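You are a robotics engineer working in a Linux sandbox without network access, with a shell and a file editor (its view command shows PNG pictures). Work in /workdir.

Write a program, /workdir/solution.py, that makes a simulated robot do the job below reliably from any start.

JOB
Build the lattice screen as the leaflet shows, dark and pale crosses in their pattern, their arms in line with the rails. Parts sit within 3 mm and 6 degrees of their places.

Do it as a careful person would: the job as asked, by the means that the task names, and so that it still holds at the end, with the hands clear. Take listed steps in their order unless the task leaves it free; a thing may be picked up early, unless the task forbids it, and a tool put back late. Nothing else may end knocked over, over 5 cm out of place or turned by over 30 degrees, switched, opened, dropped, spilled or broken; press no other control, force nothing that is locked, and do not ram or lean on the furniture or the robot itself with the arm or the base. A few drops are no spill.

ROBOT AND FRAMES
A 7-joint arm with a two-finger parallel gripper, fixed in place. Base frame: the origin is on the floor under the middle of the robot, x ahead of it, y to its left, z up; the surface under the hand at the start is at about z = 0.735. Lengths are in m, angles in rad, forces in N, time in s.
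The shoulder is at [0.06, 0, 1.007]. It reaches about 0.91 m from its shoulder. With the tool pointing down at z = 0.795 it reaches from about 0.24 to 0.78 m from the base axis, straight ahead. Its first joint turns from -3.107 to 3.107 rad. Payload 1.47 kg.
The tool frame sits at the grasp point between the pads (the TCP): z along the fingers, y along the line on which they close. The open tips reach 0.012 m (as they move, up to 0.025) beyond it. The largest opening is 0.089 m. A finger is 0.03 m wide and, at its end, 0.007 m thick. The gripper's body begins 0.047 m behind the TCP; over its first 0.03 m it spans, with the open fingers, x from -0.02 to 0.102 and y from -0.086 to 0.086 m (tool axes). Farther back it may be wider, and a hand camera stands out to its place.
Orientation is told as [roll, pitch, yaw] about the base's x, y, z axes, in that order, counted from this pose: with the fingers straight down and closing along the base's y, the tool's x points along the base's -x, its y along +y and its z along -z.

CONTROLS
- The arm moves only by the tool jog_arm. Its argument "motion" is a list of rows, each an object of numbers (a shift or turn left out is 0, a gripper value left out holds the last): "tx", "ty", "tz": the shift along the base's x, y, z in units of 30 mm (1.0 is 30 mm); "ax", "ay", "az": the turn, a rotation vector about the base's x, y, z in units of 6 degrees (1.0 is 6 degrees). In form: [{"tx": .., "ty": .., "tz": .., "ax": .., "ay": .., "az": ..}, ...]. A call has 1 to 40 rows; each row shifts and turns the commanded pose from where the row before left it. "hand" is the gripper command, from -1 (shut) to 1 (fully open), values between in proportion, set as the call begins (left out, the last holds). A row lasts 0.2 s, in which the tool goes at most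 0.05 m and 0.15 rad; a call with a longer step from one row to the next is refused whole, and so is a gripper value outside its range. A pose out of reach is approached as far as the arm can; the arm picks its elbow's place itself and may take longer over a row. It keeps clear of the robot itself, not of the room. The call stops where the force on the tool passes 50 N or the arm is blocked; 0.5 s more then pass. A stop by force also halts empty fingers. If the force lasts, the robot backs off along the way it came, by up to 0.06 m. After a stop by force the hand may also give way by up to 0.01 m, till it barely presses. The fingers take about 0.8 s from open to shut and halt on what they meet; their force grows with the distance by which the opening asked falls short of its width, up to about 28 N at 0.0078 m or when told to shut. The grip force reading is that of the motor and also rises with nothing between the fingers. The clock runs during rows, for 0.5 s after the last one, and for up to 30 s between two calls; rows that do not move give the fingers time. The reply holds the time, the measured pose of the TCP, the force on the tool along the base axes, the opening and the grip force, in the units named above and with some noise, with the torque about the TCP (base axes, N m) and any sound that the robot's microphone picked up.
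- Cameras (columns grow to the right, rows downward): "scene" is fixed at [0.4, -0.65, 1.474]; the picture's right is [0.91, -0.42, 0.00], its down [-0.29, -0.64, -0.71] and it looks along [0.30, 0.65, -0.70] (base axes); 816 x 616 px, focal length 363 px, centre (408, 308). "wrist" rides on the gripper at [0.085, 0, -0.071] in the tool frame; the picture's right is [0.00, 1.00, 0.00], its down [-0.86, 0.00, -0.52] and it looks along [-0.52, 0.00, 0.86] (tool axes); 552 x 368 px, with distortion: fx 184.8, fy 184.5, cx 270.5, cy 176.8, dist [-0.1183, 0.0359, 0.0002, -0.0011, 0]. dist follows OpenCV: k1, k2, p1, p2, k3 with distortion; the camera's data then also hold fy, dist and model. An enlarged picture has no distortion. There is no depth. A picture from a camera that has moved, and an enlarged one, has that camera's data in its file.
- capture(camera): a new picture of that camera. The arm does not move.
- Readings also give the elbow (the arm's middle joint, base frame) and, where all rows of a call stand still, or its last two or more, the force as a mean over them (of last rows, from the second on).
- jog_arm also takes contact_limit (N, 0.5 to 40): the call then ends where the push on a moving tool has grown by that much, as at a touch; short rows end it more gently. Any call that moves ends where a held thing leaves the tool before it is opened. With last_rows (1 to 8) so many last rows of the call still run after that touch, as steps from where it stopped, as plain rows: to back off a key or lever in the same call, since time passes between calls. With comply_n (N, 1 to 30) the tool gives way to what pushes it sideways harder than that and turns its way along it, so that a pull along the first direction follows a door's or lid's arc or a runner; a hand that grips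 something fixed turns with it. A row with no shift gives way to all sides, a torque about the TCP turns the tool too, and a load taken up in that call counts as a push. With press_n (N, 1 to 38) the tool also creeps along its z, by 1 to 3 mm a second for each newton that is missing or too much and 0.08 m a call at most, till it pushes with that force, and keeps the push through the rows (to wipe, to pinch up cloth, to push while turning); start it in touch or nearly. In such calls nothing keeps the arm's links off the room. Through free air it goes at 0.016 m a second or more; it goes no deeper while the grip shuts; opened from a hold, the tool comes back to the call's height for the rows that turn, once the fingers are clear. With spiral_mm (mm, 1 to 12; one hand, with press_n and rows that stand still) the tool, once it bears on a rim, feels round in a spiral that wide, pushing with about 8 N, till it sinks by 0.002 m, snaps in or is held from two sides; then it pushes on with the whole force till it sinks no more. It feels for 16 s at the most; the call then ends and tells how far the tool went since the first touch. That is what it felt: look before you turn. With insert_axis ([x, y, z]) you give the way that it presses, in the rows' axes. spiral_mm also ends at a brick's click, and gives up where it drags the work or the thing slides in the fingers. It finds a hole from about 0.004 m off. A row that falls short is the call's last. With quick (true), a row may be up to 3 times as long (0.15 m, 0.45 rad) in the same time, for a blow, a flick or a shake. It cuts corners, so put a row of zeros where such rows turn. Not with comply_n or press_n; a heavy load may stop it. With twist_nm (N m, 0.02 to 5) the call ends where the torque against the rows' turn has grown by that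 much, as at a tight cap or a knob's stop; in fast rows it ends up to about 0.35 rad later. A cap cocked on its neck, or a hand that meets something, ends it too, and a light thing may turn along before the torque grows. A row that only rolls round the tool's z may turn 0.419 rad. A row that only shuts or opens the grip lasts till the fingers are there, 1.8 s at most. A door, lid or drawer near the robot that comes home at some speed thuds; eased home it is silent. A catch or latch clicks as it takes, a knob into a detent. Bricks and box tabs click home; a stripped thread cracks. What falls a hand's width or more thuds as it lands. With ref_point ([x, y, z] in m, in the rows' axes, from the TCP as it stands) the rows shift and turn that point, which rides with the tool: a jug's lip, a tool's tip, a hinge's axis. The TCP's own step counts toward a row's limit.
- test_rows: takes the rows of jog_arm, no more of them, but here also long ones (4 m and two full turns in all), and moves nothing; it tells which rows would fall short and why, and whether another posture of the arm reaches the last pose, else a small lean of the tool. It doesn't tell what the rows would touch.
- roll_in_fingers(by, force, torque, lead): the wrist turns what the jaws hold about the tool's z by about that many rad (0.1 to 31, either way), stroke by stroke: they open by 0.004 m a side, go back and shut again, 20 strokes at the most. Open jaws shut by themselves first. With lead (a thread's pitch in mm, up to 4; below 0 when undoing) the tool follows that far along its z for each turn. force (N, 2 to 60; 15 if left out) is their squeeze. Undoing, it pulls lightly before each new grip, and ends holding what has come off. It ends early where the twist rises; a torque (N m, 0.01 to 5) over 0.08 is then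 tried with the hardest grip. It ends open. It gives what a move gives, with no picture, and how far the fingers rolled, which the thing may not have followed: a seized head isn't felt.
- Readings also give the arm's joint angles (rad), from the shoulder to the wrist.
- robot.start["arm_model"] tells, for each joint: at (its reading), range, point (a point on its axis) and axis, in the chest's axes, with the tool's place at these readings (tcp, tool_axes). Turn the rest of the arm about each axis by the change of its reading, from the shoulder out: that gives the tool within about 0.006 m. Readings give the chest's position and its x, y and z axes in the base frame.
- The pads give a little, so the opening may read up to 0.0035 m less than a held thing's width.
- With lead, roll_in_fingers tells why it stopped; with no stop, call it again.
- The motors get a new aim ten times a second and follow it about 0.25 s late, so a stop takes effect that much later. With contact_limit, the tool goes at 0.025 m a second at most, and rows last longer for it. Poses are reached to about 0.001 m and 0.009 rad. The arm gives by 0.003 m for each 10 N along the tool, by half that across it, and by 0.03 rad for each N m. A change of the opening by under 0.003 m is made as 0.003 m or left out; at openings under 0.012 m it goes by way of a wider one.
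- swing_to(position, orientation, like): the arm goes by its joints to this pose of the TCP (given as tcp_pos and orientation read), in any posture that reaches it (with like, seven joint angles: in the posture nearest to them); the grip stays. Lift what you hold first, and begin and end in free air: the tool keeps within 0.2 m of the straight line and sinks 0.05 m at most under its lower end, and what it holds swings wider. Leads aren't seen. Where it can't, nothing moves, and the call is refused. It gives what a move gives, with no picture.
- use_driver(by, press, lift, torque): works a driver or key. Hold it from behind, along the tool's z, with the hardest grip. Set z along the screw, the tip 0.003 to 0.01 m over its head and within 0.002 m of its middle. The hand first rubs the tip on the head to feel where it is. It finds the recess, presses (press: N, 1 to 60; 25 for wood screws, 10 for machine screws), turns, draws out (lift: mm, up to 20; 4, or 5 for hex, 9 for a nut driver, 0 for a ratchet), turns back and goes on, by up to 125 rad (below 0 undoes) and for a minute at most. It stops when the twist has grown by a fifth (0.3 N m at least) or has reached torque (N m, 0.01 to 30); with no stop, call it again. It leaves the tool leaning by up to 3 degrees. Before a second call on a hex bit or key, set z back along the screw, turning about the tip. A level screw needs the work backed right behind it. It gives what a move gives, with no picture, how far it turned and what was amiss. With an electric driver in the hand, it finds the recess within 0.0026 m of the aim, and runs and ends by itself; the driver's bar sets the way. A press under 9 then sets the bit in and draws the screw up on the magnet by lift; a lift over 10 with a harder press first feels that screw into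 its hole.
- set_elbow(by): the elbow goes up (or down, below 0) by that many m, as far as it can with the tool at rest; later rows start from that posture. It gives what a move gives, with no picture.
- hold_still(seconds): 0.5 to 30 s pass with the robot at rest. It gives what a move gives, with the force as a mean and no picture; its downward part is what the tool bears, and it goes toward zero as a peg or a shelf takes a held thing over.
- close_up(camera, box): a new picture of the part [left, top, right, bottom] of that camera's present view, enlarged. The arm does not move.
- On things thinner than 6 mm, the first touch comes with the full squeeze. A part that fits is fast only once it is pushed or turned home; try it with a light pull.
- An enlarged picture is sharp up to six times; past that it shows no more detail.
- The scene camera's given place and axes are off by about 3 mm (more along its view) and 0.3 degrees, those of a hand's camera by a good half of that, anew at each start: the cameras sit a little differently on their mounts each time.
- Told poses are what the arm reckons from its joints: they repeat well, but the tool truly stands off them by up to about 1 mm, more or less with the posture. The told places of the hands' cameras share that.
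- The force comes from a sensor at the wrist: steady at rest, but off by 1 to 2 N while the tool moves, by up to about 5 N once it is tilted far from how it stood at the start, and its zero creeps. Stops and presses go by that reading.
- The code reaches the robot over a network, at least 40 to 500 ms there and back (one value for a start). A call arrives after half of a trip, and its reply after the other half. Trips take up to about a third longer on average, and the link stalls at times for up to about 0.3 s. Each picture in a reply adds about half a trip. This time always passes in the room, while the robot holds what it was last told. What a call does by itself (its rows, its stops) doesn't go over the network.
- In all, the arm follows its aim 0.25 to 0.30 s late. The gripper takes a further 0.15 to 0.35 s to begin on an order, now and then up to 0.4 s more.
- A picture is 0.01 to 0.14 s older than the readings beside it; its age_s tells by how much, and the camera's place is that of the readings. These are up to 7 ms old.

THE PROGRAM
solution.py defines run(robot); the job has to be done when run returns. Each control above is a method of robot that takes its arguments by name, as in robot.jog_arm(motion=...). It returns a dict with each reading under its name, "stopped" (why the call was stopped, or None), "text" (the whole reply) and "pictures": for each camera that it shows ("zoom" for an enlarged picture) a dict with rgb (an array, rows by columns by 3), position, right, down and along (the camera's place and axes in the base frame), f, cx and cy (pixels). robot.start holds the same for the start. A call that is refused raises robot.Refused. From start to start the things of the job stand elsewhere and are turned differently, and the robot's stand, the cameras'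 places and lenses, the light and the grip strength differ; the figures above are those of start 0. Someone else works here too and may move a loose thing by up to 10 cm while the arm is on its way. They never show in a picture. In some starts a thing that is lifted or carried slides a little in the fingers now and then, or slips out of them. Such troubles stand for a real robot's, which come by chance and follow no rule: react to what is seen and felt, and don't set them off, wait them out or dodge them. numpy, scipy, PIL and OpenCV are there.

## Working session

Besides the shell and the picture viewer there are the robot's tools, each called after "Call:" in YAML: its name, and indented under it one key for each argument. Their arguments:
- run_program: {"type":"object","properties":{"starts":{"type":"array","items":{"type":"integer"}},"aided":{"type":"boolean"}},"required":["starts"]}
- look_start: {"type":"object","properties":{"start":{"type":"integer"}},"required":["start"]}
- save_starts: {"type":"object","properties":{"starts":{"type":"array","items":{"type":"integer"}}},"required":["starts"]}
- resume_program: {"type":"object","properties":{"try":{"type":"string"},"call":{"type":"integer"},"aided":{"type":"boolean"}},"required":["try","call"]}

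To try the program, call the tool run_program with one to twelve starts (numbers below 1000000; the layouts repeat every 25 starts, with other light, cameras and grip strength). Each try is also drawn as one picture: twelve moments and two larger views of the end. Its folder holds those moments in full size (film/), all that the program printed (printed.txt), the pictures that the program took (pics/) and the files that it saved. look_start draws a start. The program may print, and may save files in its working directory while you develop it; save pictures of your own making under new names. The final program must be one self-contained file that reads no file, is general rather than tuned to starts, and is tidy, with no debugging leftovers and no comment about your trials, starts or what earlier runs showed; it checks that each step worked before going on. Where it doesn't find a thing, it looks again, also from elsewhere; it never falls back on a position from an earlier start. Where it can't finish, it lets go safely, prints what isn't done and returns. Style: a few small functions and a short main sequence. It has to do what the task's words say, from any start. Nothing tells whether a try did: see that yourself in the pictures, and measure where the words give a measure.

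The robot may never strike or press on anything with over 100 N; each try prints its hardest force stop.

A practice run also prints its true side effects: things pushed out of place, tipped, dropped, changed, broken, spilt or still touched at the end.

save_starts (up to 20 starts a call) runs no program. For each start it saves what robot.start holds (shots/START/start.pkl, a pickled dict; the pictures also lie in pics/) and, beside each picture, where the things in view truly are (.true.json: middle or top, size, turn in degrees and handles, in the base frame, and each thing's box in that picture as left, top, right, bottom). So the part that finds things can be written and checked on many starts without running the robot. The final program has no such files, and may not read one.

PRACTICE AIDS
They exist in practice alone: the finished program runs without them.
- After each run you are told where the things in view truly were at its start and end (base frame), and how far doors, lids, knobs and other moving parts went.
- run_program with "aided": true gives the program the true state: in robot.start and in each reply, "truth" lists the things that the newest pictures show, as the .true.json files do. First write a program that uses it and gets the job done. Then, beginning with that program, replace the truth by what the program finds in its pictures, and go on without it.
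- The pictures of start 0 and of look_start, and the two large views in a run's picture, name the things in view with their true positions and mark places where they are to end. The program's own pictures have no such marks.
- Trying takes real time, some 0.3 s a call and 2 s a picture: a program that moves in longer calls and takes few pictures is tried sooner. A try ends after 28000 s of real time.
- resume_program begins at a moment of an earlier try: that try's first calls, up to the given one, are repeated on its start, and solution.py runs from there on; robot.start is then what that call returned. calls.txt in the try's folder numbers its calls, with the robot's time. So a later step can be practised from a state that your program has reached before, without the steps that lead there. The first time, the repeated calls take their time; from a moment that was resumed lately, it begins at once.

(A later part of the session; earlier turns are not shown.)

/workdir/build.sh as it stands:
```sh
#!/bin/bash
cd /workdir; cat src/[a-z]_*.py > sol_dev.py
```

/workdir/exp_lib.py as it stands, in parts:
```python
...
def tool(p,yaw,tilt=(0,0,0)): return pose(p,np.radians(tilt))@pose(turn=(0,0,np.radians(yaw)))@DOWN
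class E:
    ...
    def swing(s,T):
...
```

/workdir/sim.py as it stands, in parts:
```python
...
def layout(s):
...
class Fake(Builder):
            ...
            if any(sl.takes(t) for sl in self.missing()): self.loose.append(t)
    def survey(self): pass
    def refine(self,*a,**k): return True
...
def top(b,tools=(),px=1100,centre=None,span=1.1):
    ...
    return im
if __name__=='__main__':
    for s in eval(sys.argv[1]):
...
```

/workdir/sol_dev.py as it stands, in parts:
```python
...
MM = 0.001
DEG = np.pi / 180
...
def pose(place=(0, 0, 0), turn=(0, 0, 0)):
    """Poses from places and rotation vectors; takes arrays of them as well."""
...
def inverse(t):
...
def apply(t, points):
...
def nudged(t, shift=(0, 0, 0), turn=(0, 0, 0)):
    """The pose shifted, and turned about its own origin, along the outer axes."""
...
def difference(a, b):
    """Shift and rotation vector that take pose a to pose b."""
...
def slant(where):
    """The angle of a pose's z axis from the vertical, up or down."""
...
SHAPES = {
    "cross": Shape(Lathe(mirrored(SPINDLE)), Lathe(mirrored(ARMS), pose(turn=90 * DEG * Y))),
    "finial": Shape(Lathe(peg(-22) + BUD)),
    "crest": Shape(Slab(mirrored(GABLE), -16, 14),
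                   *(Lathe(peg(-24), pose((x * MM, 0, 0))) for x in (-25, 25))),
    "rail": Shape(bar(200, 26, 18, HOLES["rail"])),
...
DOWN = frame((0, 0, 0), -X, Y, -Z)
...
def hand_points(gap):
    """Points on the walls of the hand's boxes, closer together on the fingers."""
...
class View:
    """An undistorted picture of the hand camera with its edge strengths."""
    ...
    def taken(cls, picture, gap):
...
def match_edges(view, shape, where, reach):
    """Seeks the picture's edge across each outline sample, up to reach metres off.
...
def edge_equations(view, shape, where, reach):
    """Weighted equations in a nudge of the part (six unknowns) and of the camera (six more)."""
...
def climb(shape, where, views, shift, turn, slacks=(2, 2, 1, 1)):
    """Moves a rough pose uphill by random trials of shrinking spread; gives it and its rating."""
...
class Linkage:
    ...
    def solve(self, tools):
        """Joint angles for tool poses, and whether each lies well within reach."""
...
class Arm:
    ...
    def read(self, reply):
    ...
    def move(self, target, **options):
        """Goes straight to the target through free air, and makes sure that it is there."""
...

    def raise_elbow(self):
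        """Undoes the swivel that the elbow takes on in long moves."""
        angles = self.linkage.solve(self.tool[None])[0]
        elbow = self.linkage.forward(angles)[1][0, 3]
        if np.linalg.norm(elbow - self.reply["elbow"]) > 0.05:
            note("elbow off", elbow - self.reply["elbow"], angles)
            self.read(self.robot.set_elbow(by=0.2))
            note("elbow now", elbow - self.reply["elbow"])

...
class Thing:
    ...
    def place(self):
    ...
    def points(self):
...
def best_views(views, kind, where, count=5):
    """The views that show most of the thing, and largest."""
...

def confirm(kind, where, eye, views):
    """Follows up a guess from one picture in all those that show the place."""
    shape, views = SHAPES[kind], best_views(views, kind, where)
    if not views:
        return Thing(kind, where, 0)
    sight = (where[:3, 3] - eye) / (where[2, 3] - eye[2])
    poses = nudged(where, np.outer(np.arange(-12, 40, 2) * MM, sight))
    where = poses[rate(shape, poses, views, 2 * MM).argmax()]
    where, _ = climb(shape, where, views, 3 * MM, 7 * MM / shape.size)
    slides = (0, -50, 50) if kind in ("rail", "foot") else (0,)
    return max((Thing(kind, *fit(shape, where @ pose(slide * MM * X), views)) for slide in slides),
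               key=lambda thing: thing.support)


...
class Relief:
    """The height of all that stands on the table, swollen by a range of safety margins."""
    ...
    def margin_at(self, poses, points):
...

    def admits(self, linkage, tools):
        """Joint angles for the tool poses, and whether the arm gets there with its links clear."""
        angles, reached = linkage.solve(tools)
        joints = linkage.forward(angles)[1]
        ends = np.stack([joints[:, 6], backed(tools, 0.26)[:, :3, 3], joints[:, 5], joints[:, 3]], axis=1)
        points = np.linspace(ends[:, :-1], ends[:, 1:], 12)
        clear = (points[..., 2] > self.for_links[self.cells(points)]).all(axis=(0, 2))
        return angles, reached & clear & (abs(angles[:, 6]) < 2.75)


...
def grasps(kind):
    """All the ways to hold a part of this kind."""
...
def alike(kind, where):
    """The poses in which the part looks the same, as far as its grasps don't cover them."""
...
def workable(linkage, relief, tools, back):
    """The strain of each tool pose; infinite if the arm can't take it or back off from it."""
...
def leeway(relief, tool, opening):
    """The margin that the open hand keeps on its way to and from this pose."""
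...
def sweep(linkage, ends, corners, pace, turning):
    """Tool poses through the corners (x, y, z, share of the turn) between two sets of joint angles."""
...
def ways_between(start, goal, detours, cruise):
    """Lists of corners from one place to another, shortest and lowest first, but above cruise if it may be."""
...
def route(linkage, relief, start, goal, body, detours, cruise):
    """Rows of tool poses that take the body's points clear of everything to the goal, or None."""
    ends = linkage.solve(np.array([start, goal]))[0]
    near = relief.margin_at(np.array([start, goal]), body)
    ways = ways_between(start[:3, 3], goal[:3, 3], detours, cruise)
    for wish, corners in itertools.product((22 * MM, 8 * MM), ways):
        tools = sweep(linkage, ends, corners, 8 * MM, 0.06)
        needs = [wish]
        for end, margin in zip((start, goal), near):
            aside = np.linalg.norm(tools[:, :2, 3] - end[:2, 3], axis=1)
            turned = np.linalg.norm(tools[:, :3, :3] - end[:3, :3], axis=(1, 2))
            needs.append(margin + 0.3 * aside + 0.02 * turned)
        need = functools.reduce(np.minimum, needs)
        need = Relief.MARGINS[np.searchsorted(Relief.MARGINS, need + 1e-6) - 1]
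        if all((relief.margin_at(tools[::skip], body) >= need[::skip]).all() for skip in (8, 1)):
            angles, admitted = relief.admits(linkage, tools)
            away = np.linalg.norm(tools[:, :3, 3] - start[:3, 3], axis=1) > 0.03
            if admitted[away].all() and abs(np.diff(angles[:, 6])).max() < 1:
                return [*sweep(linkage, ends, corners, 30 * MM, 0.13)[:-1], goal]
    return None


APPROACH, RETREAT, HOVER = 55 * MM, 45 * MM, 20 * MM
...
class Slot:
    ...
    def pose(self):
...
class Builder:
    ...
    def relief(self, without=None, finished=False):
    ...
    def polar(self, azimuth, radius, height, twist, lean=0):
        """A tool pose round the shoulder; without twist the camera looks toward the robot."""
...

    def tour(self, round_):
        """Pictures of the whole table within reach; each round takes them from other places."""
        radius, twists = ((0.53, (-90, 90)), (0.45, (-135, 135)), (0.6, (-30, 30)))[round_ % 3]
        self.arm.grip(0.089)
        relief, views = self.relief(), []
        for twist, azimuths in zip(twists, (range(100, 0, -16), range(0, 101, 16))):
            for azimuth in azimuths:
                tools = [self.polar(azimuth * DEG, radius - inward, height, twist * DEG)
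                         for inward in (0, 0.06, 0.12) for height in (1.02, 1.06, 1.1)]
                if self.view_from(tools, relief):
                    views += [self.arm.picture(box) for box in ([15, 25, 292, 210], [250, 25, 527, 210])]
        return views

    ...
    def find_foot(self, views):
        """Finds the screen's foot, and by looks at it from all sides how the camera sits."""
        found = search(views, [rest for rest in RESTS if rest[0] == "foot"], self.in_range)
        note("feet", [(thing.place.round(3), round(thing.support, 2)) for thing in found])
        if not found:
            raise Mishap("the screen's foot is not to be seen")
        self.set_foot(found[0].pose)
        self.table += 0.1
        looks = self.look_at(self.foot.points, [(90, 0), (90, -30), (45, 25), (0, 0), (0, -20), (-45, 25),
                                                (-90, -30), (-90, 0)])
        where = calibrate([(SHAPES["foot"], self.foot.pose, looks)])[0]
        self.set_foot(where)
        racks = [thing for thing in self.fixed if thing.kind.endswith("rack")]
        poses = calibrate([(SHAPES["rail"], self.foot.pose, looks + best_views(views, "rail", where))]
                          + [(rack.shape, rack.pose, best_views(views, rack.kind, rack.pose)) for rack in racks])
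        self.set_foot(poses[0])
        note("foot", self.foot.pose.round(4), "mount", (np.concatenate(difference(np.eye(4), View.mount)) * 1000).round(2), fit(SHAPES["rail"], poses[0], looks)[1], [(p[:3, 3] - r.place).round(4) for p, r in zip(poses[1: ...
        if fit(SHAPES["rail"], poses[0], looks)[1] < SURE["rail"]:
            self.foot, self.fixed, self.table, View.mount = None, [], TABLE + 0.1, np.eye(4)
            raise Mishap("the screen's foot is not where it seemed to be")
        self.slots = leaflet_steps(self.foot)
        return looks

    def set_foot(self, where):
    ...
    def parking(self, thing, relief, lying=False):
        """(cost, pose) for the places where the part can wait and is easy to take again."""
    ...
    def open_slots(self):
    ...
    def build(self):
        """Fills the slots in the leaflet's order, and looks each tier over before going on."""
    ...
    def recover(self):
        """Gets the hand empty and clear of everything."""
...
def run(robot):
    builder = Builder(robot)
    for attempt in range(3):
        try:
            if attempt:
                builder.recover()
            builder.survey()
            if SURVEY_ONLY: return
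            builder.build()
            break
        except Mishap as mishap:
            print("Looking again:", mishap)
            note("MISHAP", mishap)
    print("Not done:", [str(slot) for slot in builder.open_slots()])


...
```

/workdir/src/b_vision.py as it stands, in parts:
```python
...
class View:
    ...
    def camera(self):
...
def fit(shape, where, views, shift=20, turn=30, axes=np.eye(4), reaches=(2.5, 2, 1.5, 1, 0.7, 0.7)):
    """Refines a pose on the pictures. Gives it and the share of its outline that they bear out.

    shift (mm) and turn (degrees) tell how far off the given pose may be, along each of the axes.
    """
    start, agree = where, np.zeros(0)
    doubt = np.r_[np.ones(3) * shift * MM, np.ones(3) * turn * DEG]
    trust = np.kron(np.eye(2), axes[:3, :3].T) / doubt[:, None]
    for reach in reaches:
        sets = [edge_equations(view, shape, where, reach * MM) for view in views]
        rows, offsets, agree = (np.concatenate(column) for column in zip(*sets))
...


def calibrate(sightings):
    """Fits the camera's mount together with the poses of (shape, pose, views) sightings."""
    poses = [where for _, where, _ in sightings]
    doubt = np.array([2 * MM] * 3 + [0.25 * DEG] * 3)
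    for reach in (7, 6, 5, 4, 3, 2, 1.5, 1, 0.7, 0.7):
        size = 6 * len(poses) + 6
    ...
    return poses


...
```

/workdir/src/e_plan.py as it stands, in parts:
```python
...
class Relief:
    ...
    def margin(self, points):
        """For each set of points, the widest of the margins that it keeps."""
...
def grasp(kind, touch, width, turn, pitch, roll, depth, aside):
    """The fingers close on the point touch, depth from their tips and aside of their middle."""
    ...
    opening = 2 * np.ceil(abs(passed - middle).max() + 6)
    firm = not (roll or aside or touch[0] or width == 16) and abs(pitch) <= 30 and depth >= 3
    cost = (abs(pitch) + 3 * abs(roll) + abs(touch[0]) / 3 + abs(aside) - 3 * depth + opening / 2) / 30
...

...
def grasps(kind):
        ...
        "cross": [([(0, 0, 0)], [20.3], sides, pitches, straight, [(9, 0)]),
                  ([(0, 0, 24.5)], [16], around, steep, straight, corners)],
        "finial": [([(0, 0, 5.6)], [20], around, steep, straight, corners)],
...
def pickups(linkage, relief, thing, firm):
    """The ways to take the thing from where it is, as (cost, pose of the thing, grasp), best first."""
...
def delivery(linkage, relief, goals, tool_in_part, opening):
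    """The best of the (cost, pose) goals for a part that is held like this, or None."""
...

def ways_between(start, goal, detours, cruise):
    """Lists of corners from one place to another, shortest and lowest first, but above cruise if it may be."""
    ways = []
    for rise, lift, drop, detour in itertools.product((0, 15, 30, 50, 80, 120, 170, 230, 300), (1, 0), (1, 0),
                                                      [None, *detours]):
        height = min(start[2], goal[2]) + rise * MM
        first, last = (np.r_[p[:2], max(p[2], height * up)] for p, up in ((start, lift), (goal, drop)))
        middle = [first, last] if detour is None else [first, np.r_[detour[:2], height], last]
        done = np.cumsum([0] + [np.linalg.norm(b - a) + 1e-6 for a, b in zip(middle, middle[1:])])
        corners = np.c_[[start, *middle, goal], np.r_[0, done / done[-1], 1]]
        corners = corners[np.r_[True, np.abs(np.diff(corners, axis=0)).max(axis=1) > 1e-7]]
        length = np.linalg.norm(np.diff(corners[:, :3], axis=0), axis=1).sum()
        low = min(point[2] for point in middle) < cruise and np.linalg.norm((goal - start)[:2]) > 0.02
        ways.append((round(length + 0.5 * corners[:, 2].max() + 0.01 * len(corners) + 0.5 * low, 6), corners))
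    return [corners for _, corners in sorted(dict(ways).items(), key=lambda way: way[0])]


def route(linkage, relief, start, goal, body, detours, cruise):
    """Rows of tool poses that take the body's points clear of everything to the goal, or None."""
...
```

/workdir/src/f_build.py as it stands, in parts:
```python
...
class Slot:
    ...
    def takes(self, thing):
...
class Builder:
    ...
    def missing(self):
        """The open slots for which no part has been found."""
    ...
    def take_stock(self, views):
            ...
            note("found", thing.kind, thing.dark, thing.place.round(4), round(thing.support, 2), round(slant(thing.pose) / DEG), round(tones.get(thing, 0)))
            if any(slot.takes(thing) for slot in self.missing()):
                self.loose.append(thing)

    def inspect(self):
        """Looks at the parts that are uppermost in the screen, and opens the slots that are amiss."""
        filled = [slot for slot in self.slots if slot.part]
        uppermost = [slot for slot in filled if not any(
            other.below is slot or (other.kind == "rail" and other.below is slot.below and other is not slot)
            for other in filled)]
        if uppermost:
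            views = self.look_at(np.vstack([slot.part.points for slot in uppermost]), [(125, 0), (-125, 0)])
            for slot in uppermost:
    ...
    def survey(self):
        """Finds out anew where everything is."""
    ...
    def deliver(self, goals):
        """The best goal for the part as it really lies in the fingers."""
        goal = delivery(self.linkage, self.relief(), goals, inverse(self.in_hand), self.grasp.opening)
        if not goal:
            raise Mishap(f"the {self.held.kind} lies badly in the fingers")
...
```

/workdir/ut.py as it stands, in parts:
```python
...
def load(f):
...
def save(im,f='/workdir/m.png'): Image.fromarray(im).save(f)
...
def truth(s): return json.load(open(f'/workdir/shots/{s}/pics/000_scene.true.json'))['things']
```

```bash
cd /workdir; for s in 1 2 8 5; do echo == $s; grep -v '^[0-9]*     ' runs/010_start$s/log.txt | grep -v 'found.* 0 [0-9]*$' | sed 's/\[\[.*\]\]//' | cut -c1-260; done; for s in 6 9; do head -4 runs/010_start$s/log.txt; done
```

```text
== 1
2 elbow off [-0.00695409 -0.0755561   0.01366049] 
2 elbow now [-0.00365409 -0.0574561   0.00746049]
13 feet [(([0.472, 0.479, 0.77 ]), (0.65)), (([0.472, 0.479, 0.77 ]), (0.64)), (([0.471, 0.479, 0.77 ]), (0.63)), (([0.577, 0.207, 0.77 ]), (0.28)), (([0.542, 0.287, 0.748]), (0.26))]
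13 elbow off [ 0.03825904 -0.03728217  0.00842619] 
13 elbow now [ 0.02755904 -0.02538217  0.00342619]
15 foot  mount [-0.87 -2.1   0.74 -2.68  2.72 -2.99] 0.7780780860703407 [([0.0008, 0.0008, 0.0002]), ([-0.0004,  0.    , -0.0005]), ([-0.0008, -0.001 ,  0.0005]), ([0.001 , 0.0008, 0.0007]), ([0.0009, 0.0004, 0.0012])]
48 found finial False [0.7782 0.4132 0.7658] 0.57 1 0
48 found finial False [0.6961 0.1897 0.7652] 0.5 1 0
48 found rail False [0.6592 0.2916 0.7526] 0.84 2 0
48 found crest False [0.8173 0.3289 0.7674] 0.72 1 0
48 found rail False [0.2841 0.6668 0.7524] 0.78 1 0
48 missing ['rail']
74 found rail False [0.327  0.7658 0.7525] 0.83 1 0
74 missing []
74 lay001
== 2
2 elbow off [-0.00254151 -0.0501609   0.00561594] 
2 elbow now [-0.00064151 -0.0184609   0.00071594]
13 feet [(([0.367, 0.371, 0.768]), (0.5)), (([0.366, 0.373, 0.768]), (0.48)), (([0.366, 0.372, 0.769]), (0.48)), (([0.351, 0.386, 0.763]), (0.39)), (([0.342, 0.395, 0.764]), (0.38)), (([0.331, 0.407, 0.769]), (0.32)), (([0.398, 0.339, 0.762]), (0.31))]
14 foot  mount [-0.42 -0.53 -3.71  1.85  2.39  1.08] 0.7935582417977213 [([ 0.0002,  0.0007, -0.0002]), ([ 0.0001, -0.0003, -0.0003]), ([-0.    , -0.0005, -0.0001]), ([-0.    ,  0.0005,  0.0001]), ([-0.    ,  0.0005,  0.0002])]
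49 found cross True [-0.0502  0.5647  0.7427] 0.43 90 61
49 found cross False [0.7681 0.1356 0.7429] 0.4 89 198
49 found rail False [0.267  0.666  0.7512] 0.87 1 0
49 found rail False [0.1787 0.5593 0.7509] 0.86 1 0
49 found rail False [0.5524 0.1843 0.7512] 0.83 3 0
49 found cross True [0.1335 0.5512 0.7598] 0.32 83 64
49 missing []
49 lay001
== 8
2 elbow off [-0.00346161 -0.05512333  0.0065793 ] 
2 elbow now [-0.00146161 -0.03522333  0.0024793 ]
13 feet [(([0.293, 0.514, 0.775]), (0.42)), (([0.295, 0.515, 0.775]), (0.4)), (([0.329, 0.479, 0.774]), (0.35)), (([0.294, 0.514, 0.778]), (0.35)), (([0.399, 0.244, 0.765]), (0.27))]
15 foot  mount [-1.06 -1.65  0.51  2.4   0.16  0.11] 0.7174899099268343 [([0.0008, 0.0006, 0.0022]), ([ 0.0001, -0.0001,  0.0014]), ([ 0.0001, -0.0002,  0.0016]), ([ 0.0005, -0.0003,  0.0017]), ([0.0006, 0.    , 0.0012])]
49 found cross True [0.2199 0.3705 0.7784] 0.42 1 49
49 found finial False [0.6912 0.3124 0.7453] 0.51 86 0
49 found cross False [0.2993 0.2432 0.7782] 0.38 1 172
49 found rail False [0.1855 0.776  0.7545] 0.83 2 0
49 found cross True [-0.1162  0.7404  0.7466] 0.36 89 54
49 found cross False [0.145  0.4018 0.7786] 0.36 1 174
49 found rail False [0.482  0.3275 0.7552] 0.79 1 0
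49 found cross True [0.0748 0.6444 0.7796] 0.32 1 36
49 found finial False [0.2809 0.6767 0.7674] 0.42 5 0
49 found rail False [-0.0119  0.7674  0.753 ] 0.7 5 0
49 missing ['cross']
73 found cross False [0.4352 0.2196 0.7581] 0.29 76 190
73 missing []
73 lay001
== 5
2 elbow off [-0.00659761 -0.07326105  0.01270507] 
2 elbow now [-0.00369761 -0.05836105  0.00760507]
13 feet [(([0.363, 0.371, 0.769]), (0.47)), (([0.366, 0.374, 0.769]), (0.43)), (([0.365, 0.373, 0.768]), (0.33)), (([0.39 , 0.347, 0.785]), (0.27))]
13 elbow off [ 0.01845145 -0.05130377  0.00699306] 
13 elbow now [ 0.00935145 -0.02740377  0.00219306]
15 foot  mount [-1.25  0.16  0.77 -0.27 -2.14 -2.56] 0.8416883354032687 [([-0.0001,  0.0005,  0.0007]), ([-0.0006, -0.0006,  0.0007]), ([-0.0007, -0.0007,  0.0009]), ([0.    , 0.0001, 0.001 ]), ([-0.    , -0.    ,  0.0009])]
50 found cross True [-0.0768  0.5586  0.7461] 0.44 89 61
50 found rail False [0.2239 0.6688 0.7541] 0.89 1 0
50 found rail False [0.178  0.5595 0.7541] 0.87 1 0
50 found cross True [0.0316 0.564  0.7552] 0.37 90 62
50 found cross False [ 0.5971 -0.0209  0.7463] 0.35 90 180
50 found rail False [0.5694 0.1592 0.754 ] 0.72 1 0
50 found finial False [0.5084 0.052  0.7655] 0.41 3 0
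50 missing []
50 lay001
1     0.0 [0.4547, 0.0864, 1.0129] [0.0, 0.0, 0.0] F [0.0, 0.2, -0.1] gap 0.0889 j -1.091 -2.37 None
1     0.8 [0.4547, 0.0862, 1.013] [0.0, 0.0, 0.0] F [-0.1, 0.0, -0.1] gap 0.0889 j -1.091 -2.37 None
2 MISHAP there is no free way
2     3.9 [0.4546, 0.0863, 1.073] [0.0, 0.0, 0.0] F [0.1, -0.1, -0.1] gap 0.0889 j -1.021 -2.407 None
0     0.0 [0.3521, 0.0893, 1.0962] [0.0, 0.0, 0.0] F [0.1, -0.3, 0.0] gap 0.0889 j -0.539 -2.449 None
0     0.9 [0.3521, 0.0892, 1.0962] [0.0, 0.0, 0.0] F [-0.1, -0.2, 0.0] gap 0.0889 j -0.539 -2.449 None
2 MISHAP there is no free way
2     3.7 [0.352, 0.0891, 1.1559] [0.0, 0.0, 0.0] F [-0.3, 0.0, -0.1] gap 0.0889 j -0.51 -2.473 None
```

```bash
cd /workdir; for s in 1 2 8 5; do cp runs/010_start$s/lay001.pkl lay$s.pkl; done; cat > t_cal.py <<'EOF'
from sim import *
import glob
def views(run):
    fs=sorted(glob.glob(f'runs/{run}/pics/*_zoom.png'))
    return [View.taken(ut.load(f),0.0887) for f in fs]
def cal(sight,fixed,nf=0):
    """mount with object poses free (or fixed); extra unknowns: focal scale"""
    poses=[w for _,w,_ in sight]; k=0
    for reach in (7,6,5,4,3,2,1.5,1,.7,.7,.7):
        size=6*len(poses)+7; N=np.eye(size); R=np.zeros(size); ag=[]
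        for i,(shape,w0,vs) in enumerate(sight):
            at=np.r_[6*i:6*i+6,size-7:size]
            if fixed:
                d=np.array([.3*MM]*3+[1,1,1.]); N[6*i:6*i+6,6*i:6*i+6]+=np.diag(d**-2.); R[6*i:6*i+6]+=np.concatenate(difference(poses[i],w0))/d**2
            for v in vs:
                rows,off,a=edge_equations(v,shape,poses[i],reach*MM); ag.append(a)
                pts=match_edges(v,shape,poses[i],reach*MM)[0]
                rows=np.c_[rows,-(rows[:,6]*pts[:,0]+rows[:,7]*pts[:,1])*nf]
                N[np.ix_(at,at)]+=rows.T@rows/10; R[at]+=rows.T@off/10
        d=np.array([20*MM]*3+[2*DEG]*3+[1]); N[-7:,-7:]+=np.diag(d**-2.)
        st=np.linalg.solve(N,R); View.mount=View.mount@pose(st[-7:-4],st[-4:-1]); k+=st[-1]
        for v in {id(v):v for _,_,vs in sight for v in vs}.values(): v.f*=1+st[-1]
        poses=[nudged(w,st[6*i:6*i+3],st[6*i+3:6*i+6]) for i,w in enumerate(poses)]
    C=np.sqrt(np.diag(np.linalg.inv(N)))[-7:]
    print('  mount',(np.concatenate(difference(np.eye(4),View.mount))*1000).round(1),'f%',round(k*100,2),'sd',(C*1000).round(2),'agree',np.concatenate(ag).mean().round(3),'dz',np.mean([p[2,3]-s[1][2,3] for p,s in zip(poses,sight)]).round(4))
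    return poses
if __name__=='__main__':
  np.set_printoptions(suppress=True,linewidth=200)
  for s in eval(sys.argv[1]):
    V=views(f'010_start{s}'); L=layout(s); tr=ut.truth(s); print(s,len(V))
    for fixed,nf in ((1,0),(0,0),(1,1),(0,1)):
        V=views(f'010_start{s}'); View.mount=np.eye(4); sight=[]
        for kind,T,_ in L[1:]:
            t=min(tr,key=lambda t:np.linalg.norm(T[:3,3]-t['centre']))
            if np.linalg.norm(T[:3,3]-t['centre'])<0.01:
                T=T.copy(); T[:3,3]=t['centre']; sight.append((SHAPES[kind],T,best_views(V,kind,T,8)))
        F=L[0][1].copy(); F[2,3]=0.769; sight.append((SHAPES['rail'],F,best_views(V,'rail',F,14)))
        cal(sight,fixed,nf)
EOF
(OMP_NUM_THREADS=1 python t_cal.py 1,2 > a.txt 2>&1 &) ; OMP_NUM_THREADS=1 python t_cal.py 8,5; sleep 5; cat a.txt
```

```text
8 63
  mount [-1.1 -1.2  1.1  5.8  0.3  1. ] f% 0.0 sd [  0.27   0.37   0.22   1.22   0.77   0.57 707.11] agree 0.422 dz 0.0
  mount [-1.1 -1.4  0.4  3.8  0.3  1.2] f% 0.0 sd [  0.29   0.42   0.56   1.33   0.9    0.69 707.11] agree 0.471 dz 0.0005
  mount [-1.  -1.2  0.3  5.8  0.1  1. ] f% 0.31 sd [0.27 0.38 0.77 1.23 0.76 0.57 2.8 ] agree 0.423 dz 0.0
  mount [-1.1 -1.4  0.2  3.8  0.2  1.2] f% 0.06 sd [0.3  0.43 1.01 1.37 0.91 0.69 3.39] agree 0.471 dz 0.0005
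5 35
  mount [-1.2 -0.5  2.  -0.3 -2.4 -2.1] f% 0.0 sd [  0.32   0.36   0.25   1.15   0.95   0.67 707.11] agree 0.461 dz 0.0
  mount [-1.2  0.3  0.8  0.3 -2.3 -2.3] f% 0.0 sd [  0.31   0.44   0.57   1.32   0.94   0.77 707.11] agree 0.526 dz 0.001
  mount [-1.2 -0.5  1.4 -0.1 -2.4 -2. ] f% 0.22 sd [0.32 0.36 0.81 1.15 0.94 0.67 3.03] agree 0.462 dz 0.0
  mount [-1.2  0.3  0.7  0.3 -2.3 -2.3] f% 0.04 sd [0.31 0.45 0.92 1.32 0.95 0.77 3.22] agree 0.526 dz 0.001
1 63
  mount [-1.1 -2.6  0.7 -4.2  3.5 -4. ] f% 0.0 sd [  0.21   0.32   0.19   1.02   0.59   0.45 707.11] agree 0.506 dz -0.0
  mount [-1.2 -2.6  0.8 -3.9  4.  -4.4] f% 0.0 sd [  0.23   0.42   0.55   1.08   0.72   0.56 707.11] agree 0.529 dz -0.0003
  mount [-1.1 -2.6  0.3 -4.3  3.4 -4. ] f% 0.12 sd [0.21 0.32 0.73 1.04 0.59 0.45 2.51] agree 0.506 dz -0.0
  mount [-1.2 -2.6  0.7 -4.   4.  -4.4] f% 0.03 sd [0.23 0.43 0.96 1.1  0.72 0.56 2.84] agree 0.529 dz -0.0003
2 35
  mount [-0.6 -0.9 -5.  -1.7  3.1  0.6] f% 0.0 sd [  0.33   0.35   0.24   1.11   0.96   0.64 707.11] agree 0.481 dz -0.0
  mount [-0.6 -0.7 -5.6 -1.6  2.9  0.8] f% 0.0 sd [  0.32   0.41   0.59   1.4    0.99   0.74 707.11] agree 0.55 dz 0.0004
  mount [-0.7 -0.9 -5.7 -1.6  3.2  0.7] f% 0.28 sd [0.33 0.36 0.87 1.12 0.97 0.64 3.23] agree 0.481 dz -0.0
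  mount [-0.6 -0.7 -6.  -1.6  3.   0.8] f% 0.16 sd [0.32 0.41 0.99 1.4  0.99 0.74 3.33] agree 0.55 dz 0.0004
```

```bash
cd /workdir; python - <<'EOF'
p='src/b_vision.py'; s=open(p).read()
s=s.replace("doubt = np.array([2 * MM] * 3 + [0.25 * DEG] * 3)","doubt = np.array([3 * MM, 3 * MM, 7 * MM] + [0.4 * DEG] * 3)")
s=s.replace("for reach in (7, 6, 5, 4, 3, 2, 1.5, 1, 0.7, 0.7):","for reach in reaches:")
s=s.replace("def calibrate(sightings):","def calibrate(sightings, reaches=(7, 6, 5, 4, 3, 3, 2, 2, 1.5, 1, 0.7, 0.7)):")
open(p,'w').write(s)
EOF
./build.sh; cat > t_cal2.py <<'EOF'
from t_cal import *
np.set_printoptions(suppress=True,linewidth=200)
def rep(tag,F): print('  ',tag,(np.concatenate(difference(np.eye(4),View.mount))*1000).round(1),F[:3,3].round(4))
for s in eval(sys.argv[1]):
    V=views(f'010_start{s}'); L=layout(s); n=len(V)-(56 if len(V)>50 else 28); tour,looks=V[:28],V[28:28+n]; View.mount=np.eye(4)
    print(s,'truth~',ut.W(s,-0.005,0.001,0.769).round(4),[ (v.camera[:3,2]).round(2) for v in looks][:0])
    b=Fake(s); F=nudged(b.foot.pose,(0.002,0.001,0.003))
    F,=calibrate([(SHAPES['foot'],F,looks)]); rep('foot',F); b.set_foot(F)
    print('     slides',[round(fit(SHAPES['foot'],F@pose(d*MM*X),looks)[1],2) for d in (0,-50,50)],[round(fit(SHAPES['rail'],F@pose(d*MM*X),looks)[1],2) for d in (0,-50,50)])
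    racks=[t for t in b.fixed if t.kind.endswith('rack')]
    base=lambda:[(SHAPES['rail'],b.foot.pose,looks+best_views(tour,'rail',F))]+[(r.shape,r.pose,best_views(tour,r.kind,r.pose)) for r in racks]
    P=calibrate(base(),(3,2,1.5,1,.7,.7)); rep('racks',P[0]); print('     rack z',[round(p[2,3],4) for p in P[1:]])
    P=calibrate(base()+[(t.shape,t.pose,best_views(tour,t.kind,t.pose)) for t in b.loose],(3,2,1.5,1,.7,.7)); rep('all',P[0]); print('     rack z',[round(p[2,3],4) for p in P[1:6]],'rails',[round(p[2,3],4) for p,t in zip(P[6:],b.loose) if t.kind=='rail'],'cross',np.median([p[2,3] for p,t in zip(P[6:],b.loose) if t.kind=='cross']).round(4))
EOF
(OMP_NUM_THREADS=1 python t_cal2.py 1,2 > a.txt 2>&1 &) ; OMP_NUM_THREADS=1 python t_cal2.py 8,5; sleep 3; cat a.txt
```

```text
8 truth~ [0.2949 0.5141 0.769 ] []
   foot [-0.8 -1.5  0.4  2.9 -1.   0.1] [0.2946 0.5148 0.7693]
     slides [np.float64(0.61), np.float64(0.44), np.float64(0.44)] [np.float64(0.71), np.float64(0.52), np.float64(0.51)]
   racks [-1.1 -1.6  0.8  3.1  0.5  0.1] [0.2945 0.5148 0.7693]
     rack z [np.float64(0.752), np.float64(0.7514), np.float64(0.7516), np.float64(0.7518), np.float64(0.7511)]
   all [-1.2 -1.6  0.6  3.4  0.6  0.5] [0.2945 0.5148 0.7692]
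     rack z [np.float64(0.7517), np.float64(0.7512), np.float64(0.7514), np.float64(0.7517), np.float64(0.7511)] rails [np.float64(0.754), np.float64(0.7542), np.float64(0.7526)] cross 0.7784
5 truth~ [0.3656 0.3726 0.769 ] []
   foot [-1.3  0.1  0.8  0.2 -1.4 -0.4] [0.3656 0.3722 0.7695]
     slides [np.float64(0.7), np.float64(0.53), np.float64(0.53)] [np.float64(0.84), np.float64(0.66), np.float64(0.64)]
   racks [-1.2  0.1  1.   0.1 -2.2 -2.9] [0.3654 0.3723 0.7696]
     rack z [np.float64(0.7509), np.float64(0.7509), np.float64(0.7512), np.float64(0.7512), np.float64(0.7512)]
   all [-1.2  0.2  1.   0.5 -2.4 -2.4] [0.3654 0.3722 0.7696]
     rack z [np.float64(0.7508), np.float64(0.7507), np.float64(0.7511), np.float64(0.7512), np.float64(0.7511)] rails [np.float64(0.7536), np.float64(0.754), np.float64(0.7536)] cross 0.7788
1 truth~ [0.4716 0.4787 0.769 ] []
   foot [-1.  -2.2  0.9 -2.2  3.7 -1. ] [0.4716 0.479  0.7686]
     slides [np.float64(0.69), np.float64(0.52), np.float64(0.52)] [np.float64(0.8), np.float64(0.62), np.float64(0.59)]
   racks [-1.1 -2.4  0.9 -3.4  3.7 -3.8] [0.4715 0.479  0.7688]
     rack z [np.float64(0.7495), np.float64(0.7492), np.float64(0.7503), np.float64(0.7502), np.float64(0.7506)]
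   all [-1.1 -2.4  0.8 -3.4  3.8 -4.1] [0.4715 0.479  0.7688]
     rack z [np.float64(0.7495), np.float64(0.7492), np.float64(0.7502), np.float64(0.7501), np.float64(0.7506)] rails [np.float64(0.7524), np.float64(0.7522), np.float64(0.7521)] cross 0.7776
2 truth~ [0.3656 0.3726 0.769 ] []
   foot [-0.4 -0.4 -5.8 -0.1  2.6  0.6] [0.3655 0.372  0.7687]
     slides [np.float64(0.72), np.float64(0.54), np.float64(0.52)] [np.float64(0.87), np.float64(0.68), np.float64(0.64)]
   racks [-0.5 -0.6 -5.4 -0.5  2.8  0.8] [0.3655 0.372  0.7688]
     rack z [np.float64(0.7498), np.float64(0.75), np.float64(0.7499), np.float64(0.7502), np.float64(0.7502)]
   all [-0.5 -0.6 -5.4 -1.   2.8  0.8] [0.3655 0.372  0.7688]
     rack z [np.float64(0.75), np.float64(0.7502), np.float64(0.7501), np.float64(0.7503), np.float64(0.7503)] rails [np.float64(0.753), np.float64(0.7529), np.float64(0.7529)] cross 0.7782
```

```bash
cd /workdir; python - <<'EOF'
p='src/d_find.py'; s=open(p).read()
s=s.replace('''    where, _ = climb(shape, where, views, 3 * MM, 7 * MM / shape.size)
    slides = (0, -50, 50) if kind in ("rail", "foot") else (0,)
    return max((Thing(kind, *fit(shape, where @ pose(slide * MM * X), views)) for slide in slides),
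               key=lambda thing: thing.support)
''','''    return settle(kind, climb(shape, where, views, 3 * MM, 7 * MM / shape.size)[0], views)
''').replace('''def confirm(kind, where, eye, views):''','''def settle(kind, where, views):
    """Fits a thing to the pictures; a row of holes may at first be matched one hole off."""
    slides = (0, -50, 50) if kind in ("rail", "foot") else (0,)
    return max((Thing(kind, *fit(SHAPES[kind], where @ pose(slide * MM * X), views)) for slide in slides),
               key=lambda thing: thing.support)


def confirm(kind, where, eye, views):''')
open(p,'w').write(s)
p='src/e_plan.py'; s=open(p).read()
s=s.replace("def admits(self, linkage, tools):","def admits(self, linkage, tools, wrist=2.7):").replace("(abs(angles[:, 6]) < 2.75)","(abs(angles[:, 6]) < wrist)")
s=s.replace("angles, admitted = relief.admits(linkage, tools)\n            away","angles, admitted = relief.admits(linkage, tools, wrist=3)\n            away")
open(p,'w').write(s)
p='src/c_arm.py'; s=open(p).read()
s=s.replace('''    def raise_elbow(self):''','''    def swing(self, target):
        """Goes by the joints to the target, in the posture that the plans count on."""
        turn = Rotation.from_matrix((target @ inverse(DOWN))[:3, :3])
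        self.read(self.robot.swing_to(position=target[:3, 3].tolist(), orientation=turn.as_euler("xyz").tolist(),
                                      like=self.linkage.solve(target[None])[0][0].tolist()))
        self.aim = self.tool

    def raise_elbow(self):''')
open(p,'w').write(s)
p='src/f_build.py'; s=open(p).read()
s=s.replace('''        where = calibrate([(SHAPES["foot"], self.foot.pose, looks)])[0]
        self.set_foot(where)
''','''        where = calibrate([(SHAPES["foot"], self.foot.pose, looks)])[0]
        where = calibrate([(SHAPES["foot"], settle("foot", where, looks).pose, looks)])[0]
        self.set_foot(where)
''')
s=s.replace('''    def tour(self, round_):''','''    def get_ready(self):
        """Takes up a plain posture, high above the table."""
        x, y, _ = self.arm.tool[:3, 3] - self.linkage.shoulder
        self.arm.move(nudged(self.arm.tool, max(1.08 - self.arm.tool[2, 3], 0) * Z))
        self.arm.swing(self.polar(np.arctan2(y, x), 0.45, 1.08, -90 * DEG))

    def tour(self, round_):''')
s=s.replace('''                builder.recover()
''','''                builder.recover()
            if not builder.foot:
                builder.get_ready()
''')
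open(p,'w').write(s)
EOF
./build.sh; cat > t1.py <<'EOF'
from sim import *
import sol_dev
old=S.route
def r(linkage,relief,start,goal,body,detours,cruise):
    o=old(linkage,relief,start,goal,body,detours,cruise)
    if o is None:
        np.set_printoptions(suppress=True,precision=3,linewidth=200)
        print('FAIL',start[:3,3],goal[:3,3],relief.margin_at(np.array([start,goal]),body),linkage.solve(np.array([start,goal])))
        ut.save(top(b,[(start,0.03),(goal,0.03)]))
        ends=linkage.solve(np.array([start,goal]))[0]
        for c in ways_between(start[:3,3],goal[:3,3],detours,cruise)[::25]:
            t=sweep(linkage,ends,c,8*MM,0.06); print(len(c),c[:,2].max().round(3),''.join('012345'[np.searchsorted(Relief.MARGINS,m-1e-6)] if a else '-' for m,a in zip(relief.margin_at(t,body),relief.admits(linkage,t,3)[1])))
    return o
S.route=r
for s in eval(sys.argv[1]):
    b=Fake(s)
    try: b.build()
    except Mishap as m: print(m)
    print(s,len(b.open_slots()),*[x for x in b.story if not(x.startswith('cro0/') and '>S0' in x and not x.startswith(('cro0/2>','cro0/4>')))])
EOF
(OMP_NUM_THREADS=1 python t1.py 1,8 > a.txt 2>&1 &) ; OMP_NUM_THREADS=1 python t1.py 2,5; sleep 8; cat a.txt
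```

```text
no dark cross can be taken
2 8 cre0/8>P0/14 rai1/8>S0/8 rai3/4>S0/8
5 0 fin0/4>P0/14 rai1/8>S0/8 rai1/8>S0/8 cro*31/2>P60/22 cro*60/4>P30/14 cro*59/4>P30/22 rai1/8>S0/8 cre0/8>S0/4 fin0/14>S0/8 fin3/4>S0/8
```

```bash
cd /workdir; sleep 10; cat a.txt; for s in 1 2 8 5; do python - <<EOF
from sim import *
L=layout($s); print($s,L[0][1][2,3].round(4),[(k,T[2,3].round(4)) for k,T,d in L if slant(T)>0.3])
EOF
done
```

```text
FAIL [0.304 0.65  0.797] [0.471 0.479 0.951] [0.014 0.014] (array([[ 1.212,  1.007,  0.   ,  1.004,  0.   ,  1.131,  1.999],
       [ 0.861,  0.583,  0.   ,  1.282,  0.   ,  1.277, -1.494]]), array([ True,  True]))
2 0.951 3443320000000002454444321100000000000000000000000000000000000123344
4 0.951 4444555555555555555544555555555555555544443332220000000100000000001100000000000002344
4 0.951 44444555432222222344554444455555555555555555555555555555444332210000000123344
5 0.967 44445555555555555555---5555555555555555555555555555555555555555555555555555555555555555555555544
4 0.951 444444432000000000000000000000000000000000000000000000000234555555555555555554320100000000000000002344
5 0.967 44445555555555555555----555555555555555555555555555555555555555555555555555555555555555555555555555555555555555555555544
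there is no free way
1 9 rai1/8>S0/8 rai*2/8>P0/8 rai0/4
8 0 cre0/14>P0/14 fin3/8>P0/14 cro1/14>S0/14 rai3/8>S0/8 cro1/14>S0/14 rai*10/8>P0/8 rai0/8>S0/8 cro1/14>S0/14 cro*46/4>P30/22 cro*44/4>P45/22 rai*14/8>P0/14 rai0/8>S0/8 cre0/14>S0/4 fin0/14>S0/8 fin*12/8>P21/2 fin*60/4>P30/8 fin0/14>S0/8
1 0.769 []
2 0.7677 [('cross', np.float64(0.7427)), ('cross', np.float64(0.7429)), ('cross', np.float64(0.7598))]
8 0.7695 [('finial', np.float64(0.7453)), ('cross', np.float64(0.7459)), ('cross', np.float64(0.7581))]
5 0.7698 [('cross', np.float64(0.7461)), ('cross', np.float64(0.7552)), ('cross', np.float64(0.7463))]
```

```bash
cd /workdir; python - <<'EOF'
p='src/e_plan.py'; s=open(p).read()
a=s.index('    for rise, lift, drop, detour in'); b=s.index('        middle = [first, last]')
s=s[:a]+'''    for rise, lift, drop, detour in itertools.product((0, 15, 30, 50, 80, 120, 170, 230, 300), (0, 50, 500),
                                                      (0, 30, 500), [None, *detours]):
        height = min(start[2], goal[2]) + rise * MM
        first, last = (p + np.clip(height - p[2], 0, up * MM) * Z for p, up in ((start, lift), (goal, drop)))
'''+s[b:]
open(p,'w').write(s)
p='src/f_build.py'; s=open(p).read()
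s=s.replace('''        goal = delivery(self.linkage, self.relief(), goals, inverse(self.in_hand), self.grasp.opening)
''','''        now = self.arm.tool @ self.in_hand
        goals = [(cost + 0.1 * np.linalg.norm(where[:3, :3] - now[:3, :3]), where) for cost, where in goals]
        goal = delivery(self.linkage, self.relief(), goals, inverse(self.in_hand), self.grasp.opening)
''')
s=s.replace('''            if any(slot.takes(thing) for slot in self.missing()):
                self.loose.append(thing)
''','''            if any(slot.takes(thing) for slot in self.missing()):
                self.loose.append(thing)
        self.ground()

    def ground(self):
        """Sets the parts that rest on the table or the mat to just that height."""
        for thing, level in itertools.product(self.loose, (self.table, self.fixed[1].place[2])):
            sunk = level - thing.points[:, 2].min()
            if -1.5 * MM < sunk < 3 * MM:
                thing.pose = nudged(thing.pose, sunk * Z)
''')
open(p,'w').write(s)
p='sim.py'; s=open(p).read()
s=s.replace("    def survey(self): pass","        self.ground()\n    def survey(self): pass")
open(p,'w').write(s)
EOF
./build.sh; cat > t2.py <<'EOF'
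from sim import *
for s in (2,5,8):
    b=Fake(s)
    for t in b.loose:
        if slant(t.pose)>20*DEG:
            r=Relief(b.fixed+[o for o in b.loose if o.kind=='rail'],b.table); t0=time.time(); P=pickups(b.linkage,r,t,False)
            print(s,t.kind,t.place.round(4),'x.z',t.pose[2,0].round(2),'z.z',t.pose[2,2].round(2),'low',t.points[:,2].min().round(4),'table',round(b.table,4),len(P),[(float(round(c,1)),round(slant(w@g.tool)/DEG),round(slant(g.tool)/DEG)) for c,w,g in P[:8]],round(time.time()-t0,1),r.margin(t.points+14*MM*Z))
EOF
(OMP_NUM_THREADS=1 python t1.py 1,2 > a.txt 2>&1 &) ; OMP_NUM_THREADS=1 python t2.py;  sleep 55; cat a.txt
```

```text
2 cross [-0.0502  0.5647  0.7439] x.z 0.27 z.z -0.0 low 0.7337 table 0.7337 17 [(4.3, 1, 90), (4.6, 1, 90), (4.8, 1, 90), (4.8, 1, 90), (5.0, 15, 75), (5.0, 15, 75), (5.0, 15, 75), (5.1, 1, 90)] 0.5 0.014
2 cross [0.7681 0.1356 0.7438] x.z 0.26 z.z 0.01 low 0.7337 table 0.7337 11 [(4.7, 1, 90), (4.8, 1, 90), (4.8, 1, 90), (5.0, 1, 90), (5.0, 16, 75), (6.0, 1, 90), (6.0, 16, 75), (6.1, 1, 90)] 0.1 0.014
2 cross [0.1335 0.5512 0.7598] x.z -0.0 z.z 0.12 low 0.7488 table 0.7337 0 [] 0.1 0.008
5 cross [-0.0768  0.5586  0.7461] x.z -0.27 z.z 0.01 low 0.7358 table 0.7358 21 [(4.0, 59, 30), (4.2, 59, 30), (4.3, 44, 45), (4.3, 1, 90), (4.4, 59, 30), (4.4, 44, 45), (4.6, 44, 45), (4.7, 1, 90)] 0.2 0.014
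5 cross [0.0316 0.564  0.7549] x.z -0.17 z.z 0.0 low 0.7448 table 0.7358 30 [(4.0, 16, 75), (4.2, 16, 75), (4.3, 31, 60), (4.4, 16, 75), (4.5, 18, 75), (4.5, 16, 75), (4.5, 16, 75), (4.8, 5, 90)] 0.2 0.004
5 cross [ 0.5971 -0.0209  0.7459] x.z 0.18 z.z 0.01 low 0.7358 table 0.7358 42 [(4.7, 5, 90), (4.7, 5, 90), (4.7, 5, 90), (4.7, 5, 90), (4.9, 60, 30), (5.0, 45, 45), (5.0, 46, 45), (5.0, 45, 45)] 0.2 0.014
8 finial [0.6913 0.3126 0.7451] x.z -0.27 z.z 0.05 low 0.7355 table 0.7355 22 [(4.7, 12, 75), (4.7, 12, 75), (4.8, 3, 90), (4.8, 3, 90), (4.9, 3, 90), (4.9, 3, 90), (4.9, 3, 90), (4.9, 3, 90)] 0.4 0.014
8 cross [-0.1164  0.7408  0.7461] x.z 0.29 z.z 0.01 low 0.7355 table 0.7355 7 [(4.3, 44, 45), (4.4, 44, 45), (4.6, 44, 45), (5.0, 15, 75), (5.1, 46, 45), (6.0, 17, 90), (6.2, 15, 75)] 0.1 0.008
8 cross [0.4352 0.2196 0.7586] x.z 0.12 z.z 0.25 low 0.7445 table 0.7355 30 [(3.8, 46, 30), (4.0, 46, 30), (4.0, 31, 45), (4.2, 46, 30), (4.2, 31, 45), (4.4, 31, 45), (4.4, 17, 60), (4.4, 17, 60)] 0.2 0.004
1 0 rai1/8>S0/8 rai*2/8>P0/8 rai0/4>S0/8 cro15/2>S15/8 cro1/14>S0/14 rai*16/4>P0/8 rai0/8>S0/8 cre*31/14>P0/22 cre0/14>S0/4 fin1/14>S0/8 fin30/14>S30/8
FAIL [0.267 0.666 0.796] [0.366 0.372 0.95 ] [0.008 0.014] (array([[ 1.266,  1.011,  0.001,  1.   ,  0.006,  1.121,  0.859],
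       [ 0.883,  0.057, -0.   ,  2.026, -0.   ,  1.059,  1.669]]), array([ True,  True]))
2 0.95 000000000000012345555444443332200000000002344
3 0.95 000000000000000000100--------------000000000000000000000244
3 0.966 20000000000234455555544443200000000000132345555555555555555555555554444444
4 0.95 3333333320000000023344554444443320000000000000034455555555555555555554544332001344
4 0.95 33333333444444444344555555555555555555555555555555555555555555555555554444333222233333444
3 0.95 1000000000000000000000000000000000000000000000000000000000001234555555544320000000000000000000002012344
5 1.026 33333333444444444444-------------5555555555555555555555555555555555555555555555555555555555555555555555544
4 0.95 333333332000000000000123343210000000000000000000000000000022233344555555555555555555555555555555555555555443332221223344
3 1.096 10000000000000023444445433332000000000023345555555555555555555555555555555555555555555555555555555555555555555555555555555444
there is no free way
2 9 cre0/8>P0/14 rai3/8>S0/8 rai1/8
```

```bash
cd /workdir; python - <<'EOF'
p='src/e_plan.py'; s=open(p).read()
a=s.index('def ways_between('); b=s.index('def route(')
s=s[:a]+'''def ways_between(start, goal, detours, cruise):
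    """Lists of corners from one place to another: short and low ones first, yet above cruise if they can be."""
    ways = {}
    for rise, lift, drop, detour in itertools.product((0, 15, 30, 50, 80, 120, 170, 230, 300), (0, 50, 500),
                                                      (0, 30, 500), [None, *itertools.product(detours, (0.5, 0, 1))]):
        height = min(start[2], goal[2]) + rise * MM
        first, last = (p + np.clip(height - p[2], 0, up * MM) * Z for p, up in ((start, lift), (goal, drop)))
        middle = [(*first, 0), *([(*detour[0][:2], height, detour[1])] if detour else []), (*last, 1)]
        corners = np.array([(*start, 0), *middle, (*goal, 1)])
        corners = corners[np.r_[True, np.abs(np.diff(corners, axis=0)).max(axis=1) > 1e-7]]
        length = np.linalg.norm(np.diff(corners[:, :3], axis=0), axis=1).sum()
        low = min(corner[2] for corner in middle) < cruise and np.linalg.norm((goal - start)[:2]) > 0.02
        ways[corners.tobytes()] = (length + 0.5 * corners[:, 2].max() + 0.01 * len(corners) + 0.5 * low, corners)
    return [corners for _, corners in sorted(ways.values(), key=lambda way: way[0])]


'''+s[b:]
s=s.replace("firm = not (roll or aside or touch[0] or width == 16) and abs(pitch) <= 30 and depth >= 3","firm = not (roll or aside or touch[0] or (kind == \"cross\" and turn % 180 + touch[2])) and abs(pitch) <= 30 and depth >= 3")
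s=s.replace('''                  ([(0, 0, 24.5)], [16], around, steep, straight, corners)],''','''                  ([(0, 0, 0)], [48], (90, 270), steep, straight, corners[:6]),
                  ([(0, 0, 24.5)], [16], around, steep, straight, corners)],''')
open(p,'w').write(s)
EOF
./build.sh; (OMP_NUM_THREADS=1 python t1.py 1,0,3,4 > a.txt 2>&1 &) ; OMP_NUM_THREADS=1 python t1.py 2,7,9;  sleep 25; cat a.txt
```

```text
no dark cross can be taken
2 5 cre0/8>P0/14 cro*23/4>P60/8 rai1/8>S0/8 rai3/8>S0/8 cro*15/2>P0/8 cro*45/4>P45/22
7 0 fin1/14>P0/14 cro*11/2>P60/22 cro1/14>S0/14 rai1/8>S0/8 cro1/22>S0/14 rai1/8>S0/8 rai*15/8>P15/8 rai0/8>S0/8 cre15/14>S15/4 fin0/14>S0/8 fin2/14>S0/8
no rail can be taken
9 4 cro0/22>P0/22 cre0/4>P0/14 rai10/4>S15/8 cro1/14>S0/14 rai*16/4>P0/8 rai0/8>S0/8
```

```bash
cd /workdir; cat a.txt; cat > t2.py <<'EOF'
from sim import *
b=Fake(2)
try: b.build()
except Mishap as m: print(m)
for t in b.loose:
    if t.kind=='cross':
        r=b.relief(without=t); P=pickups(b.linkage,r,t,False)
        print(t.moves,t.place.round(4),'x.z',t.pose[2,0].round(2),'z.z',t.pose[2,2].round(2),len(P),[(float(round(c,1)),round(slant(w@g.tool)/DEG),round(slant(g.tool)/DEG)) for c,w,g in P[:40]],r.margin(t.points+14*MM*Z))
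        print([len(b.parking(t,b.relief(without=t,finished=True),l)) for l in (0,1)])
ut.save(top(b))
EOF
python t2.py; tail -5 log.txt
```

```text
no dark cross can be taken
0 [-0.0502  0.5647  0.7439] x.z 0.27 z.z -0.0 17 [(4.3, 1, 90), (4.6, 1, 90), (4.8, 1, 90), (4.8, 1, 90), (5.0, 15, 75), (5.0, 15, 75), (5.0, 15, 75), (5.1, 1, 90), (5.3, 1, 90), (5.5, 1, 90), (5.7, 1, 90), (5.7, 1, 90), (6.0, 14, 90), (6.0, 16, 90), (6.0, 1, 90), (6.2, 15, 75), (6.6, 14, 90)] 0.014
[360, 148]
142 PICK cross False [0.548 0.079 0.775] firm True cost -0.33 0.020300000000000002 0.034 slant 0
142 MISFIT cross 0.0 0.0 [0.348 0.532 0.871]
143 PICK cross True [0.054 0.541 0.775] firm True cost -0.33 0.020300000000000002 0.034 slant 0
144 MISFIT dark cross 0.0 0.0 [0.383 0.497 0.871]
144 PICK cross True [0.109 0.602 0.775] firm True cost -0.33 0.020300000000000002 0.034 slant 0
```

```bash
cd /workdir; cat > t2.py <<'EOF'
from sim import *
b=Fake(2); t=[t for t in b.loose if t.place[0]<-0.03][0]
r=Relief(b.fixed,b.table)
for w in alike(t.kind,t.pose):
    for g in grasps('cross'):
        T=w@g.tool
        if abs(T[2,1])<0.05 and T[2,2]<-0.45 and 25*DEG<slant(g.tool)<65*DEG and g.width<0.02:
            a,ok=b.linkage.solve(T[None]); low=apply(T,hand_points(g.opening))[:,2].min()-b.table
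            if low>0.001: print(round(slant(T)/DEG),T[:3,2].round(2),T[2,0].round(2),'low',round(low*1000,1),'lee',leeway(r,T,g.opening),ok,a[0].round(1),workable(b.linkage,r,T[None],APPROACH))
EOF
python t2.py
```

```text
60 [-0.7   0.52 -0.5 ] 0.87 low 1.8 lee 0.0 [False] [ 1.4  0.6  0.1  2.2  1.8  0.9 -2.7] [inf]
60 [-0.7   0.52 -0.5 ] 0.87 low 3.7 lee 0.0 [False] [ 1.4  0.6  0.1  2.2  1.8  0.9 -2.7] [inf]
60 [-0.7   0.52 -0.5 ] 0.87 low 5.5 lee 0.0 [False] [ 1.4  0.6  0.1  2.2  1.8  0.9 -2.7] [inf]
45 [-0.57  0.43 -0.71] 0.71 low 1.6 lee 0.002 [False] [ 1.5  0.5  0.1  2.1  1.6  0.6 -2.4] [inf]
45 [-0.57  0.43 -0.71] 0.71 low 3.7 lee 0.004 [False] [ 1.5  0.5  0.1  2.1  1.6  0.6 -2.4] [inf]
45 [-0.57  0.43 -0.71] -0.71 low 2.2 lee 0.0 [False] [1.5 0.5 0.1 2.1 1.6 0.6 0.7] [inf]
45 [-0.57  0.43 -0.71] 0.71 low 5.5 lee 0.004 [False] [ 1.5  0.5  0.1  2.1  1.6  0.6 -2.4] [inf]
60 [ 0.7 -0.5 -0.5] 0.86 low 1.9 lee 0.002 [False] [ 0.4  2.5 -2.   0.4 -3.4  2.9 -0.9] [inf]
60 [ 0.7 -0.5 -0.5] 0.86 low 3.8 lee 0.004 [False] [ 0.4  2.5 -2.   0.4 -3.4  2.9 -0.9] [inf]
60 [ 0.7 -0.5 -0.5] 0.86 low 5.6 lee 0.004 [False] [ 0.4  2.5 -2.   0.4 -3.4  2.9 -0.9] [inf]
45 [ 0.58 -0.41 -0.71] 0.71 low 1.7 lee 0.002 [False] [ 1.5  2.7 -1.3  0.4 -1.9  3.1  0.2] [inf]
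45 [ 0.58 -0.41 -0.71] 0.71 low 3.8 lee 0.004 [False] [ 1.4  2.7 -1.3  0.4 -1.9  3.1  0.1] [inf]
45 [ 0.58 -0.41 -0.71] -0.71 low 1.2 lee 0.0 [False] [ 1.4  2.7 -1.3  0.4 -1.9  3.1 -3. ] [inf]
45 [ 0.58 -0.41 -0.71] 0.71 low 5.6 lee 0.004 [False] [ 1.4  2.7 -1.3  0.4 -1.9  3.1  0.1] [inf]
45 [ 0.58 -0.41 -0.71] -0.71 low 3.0 lee 0.002 [False] [ 1.4  2.7 -1.3  0.4 -1.9  3.1 -3. ] [inf]
```

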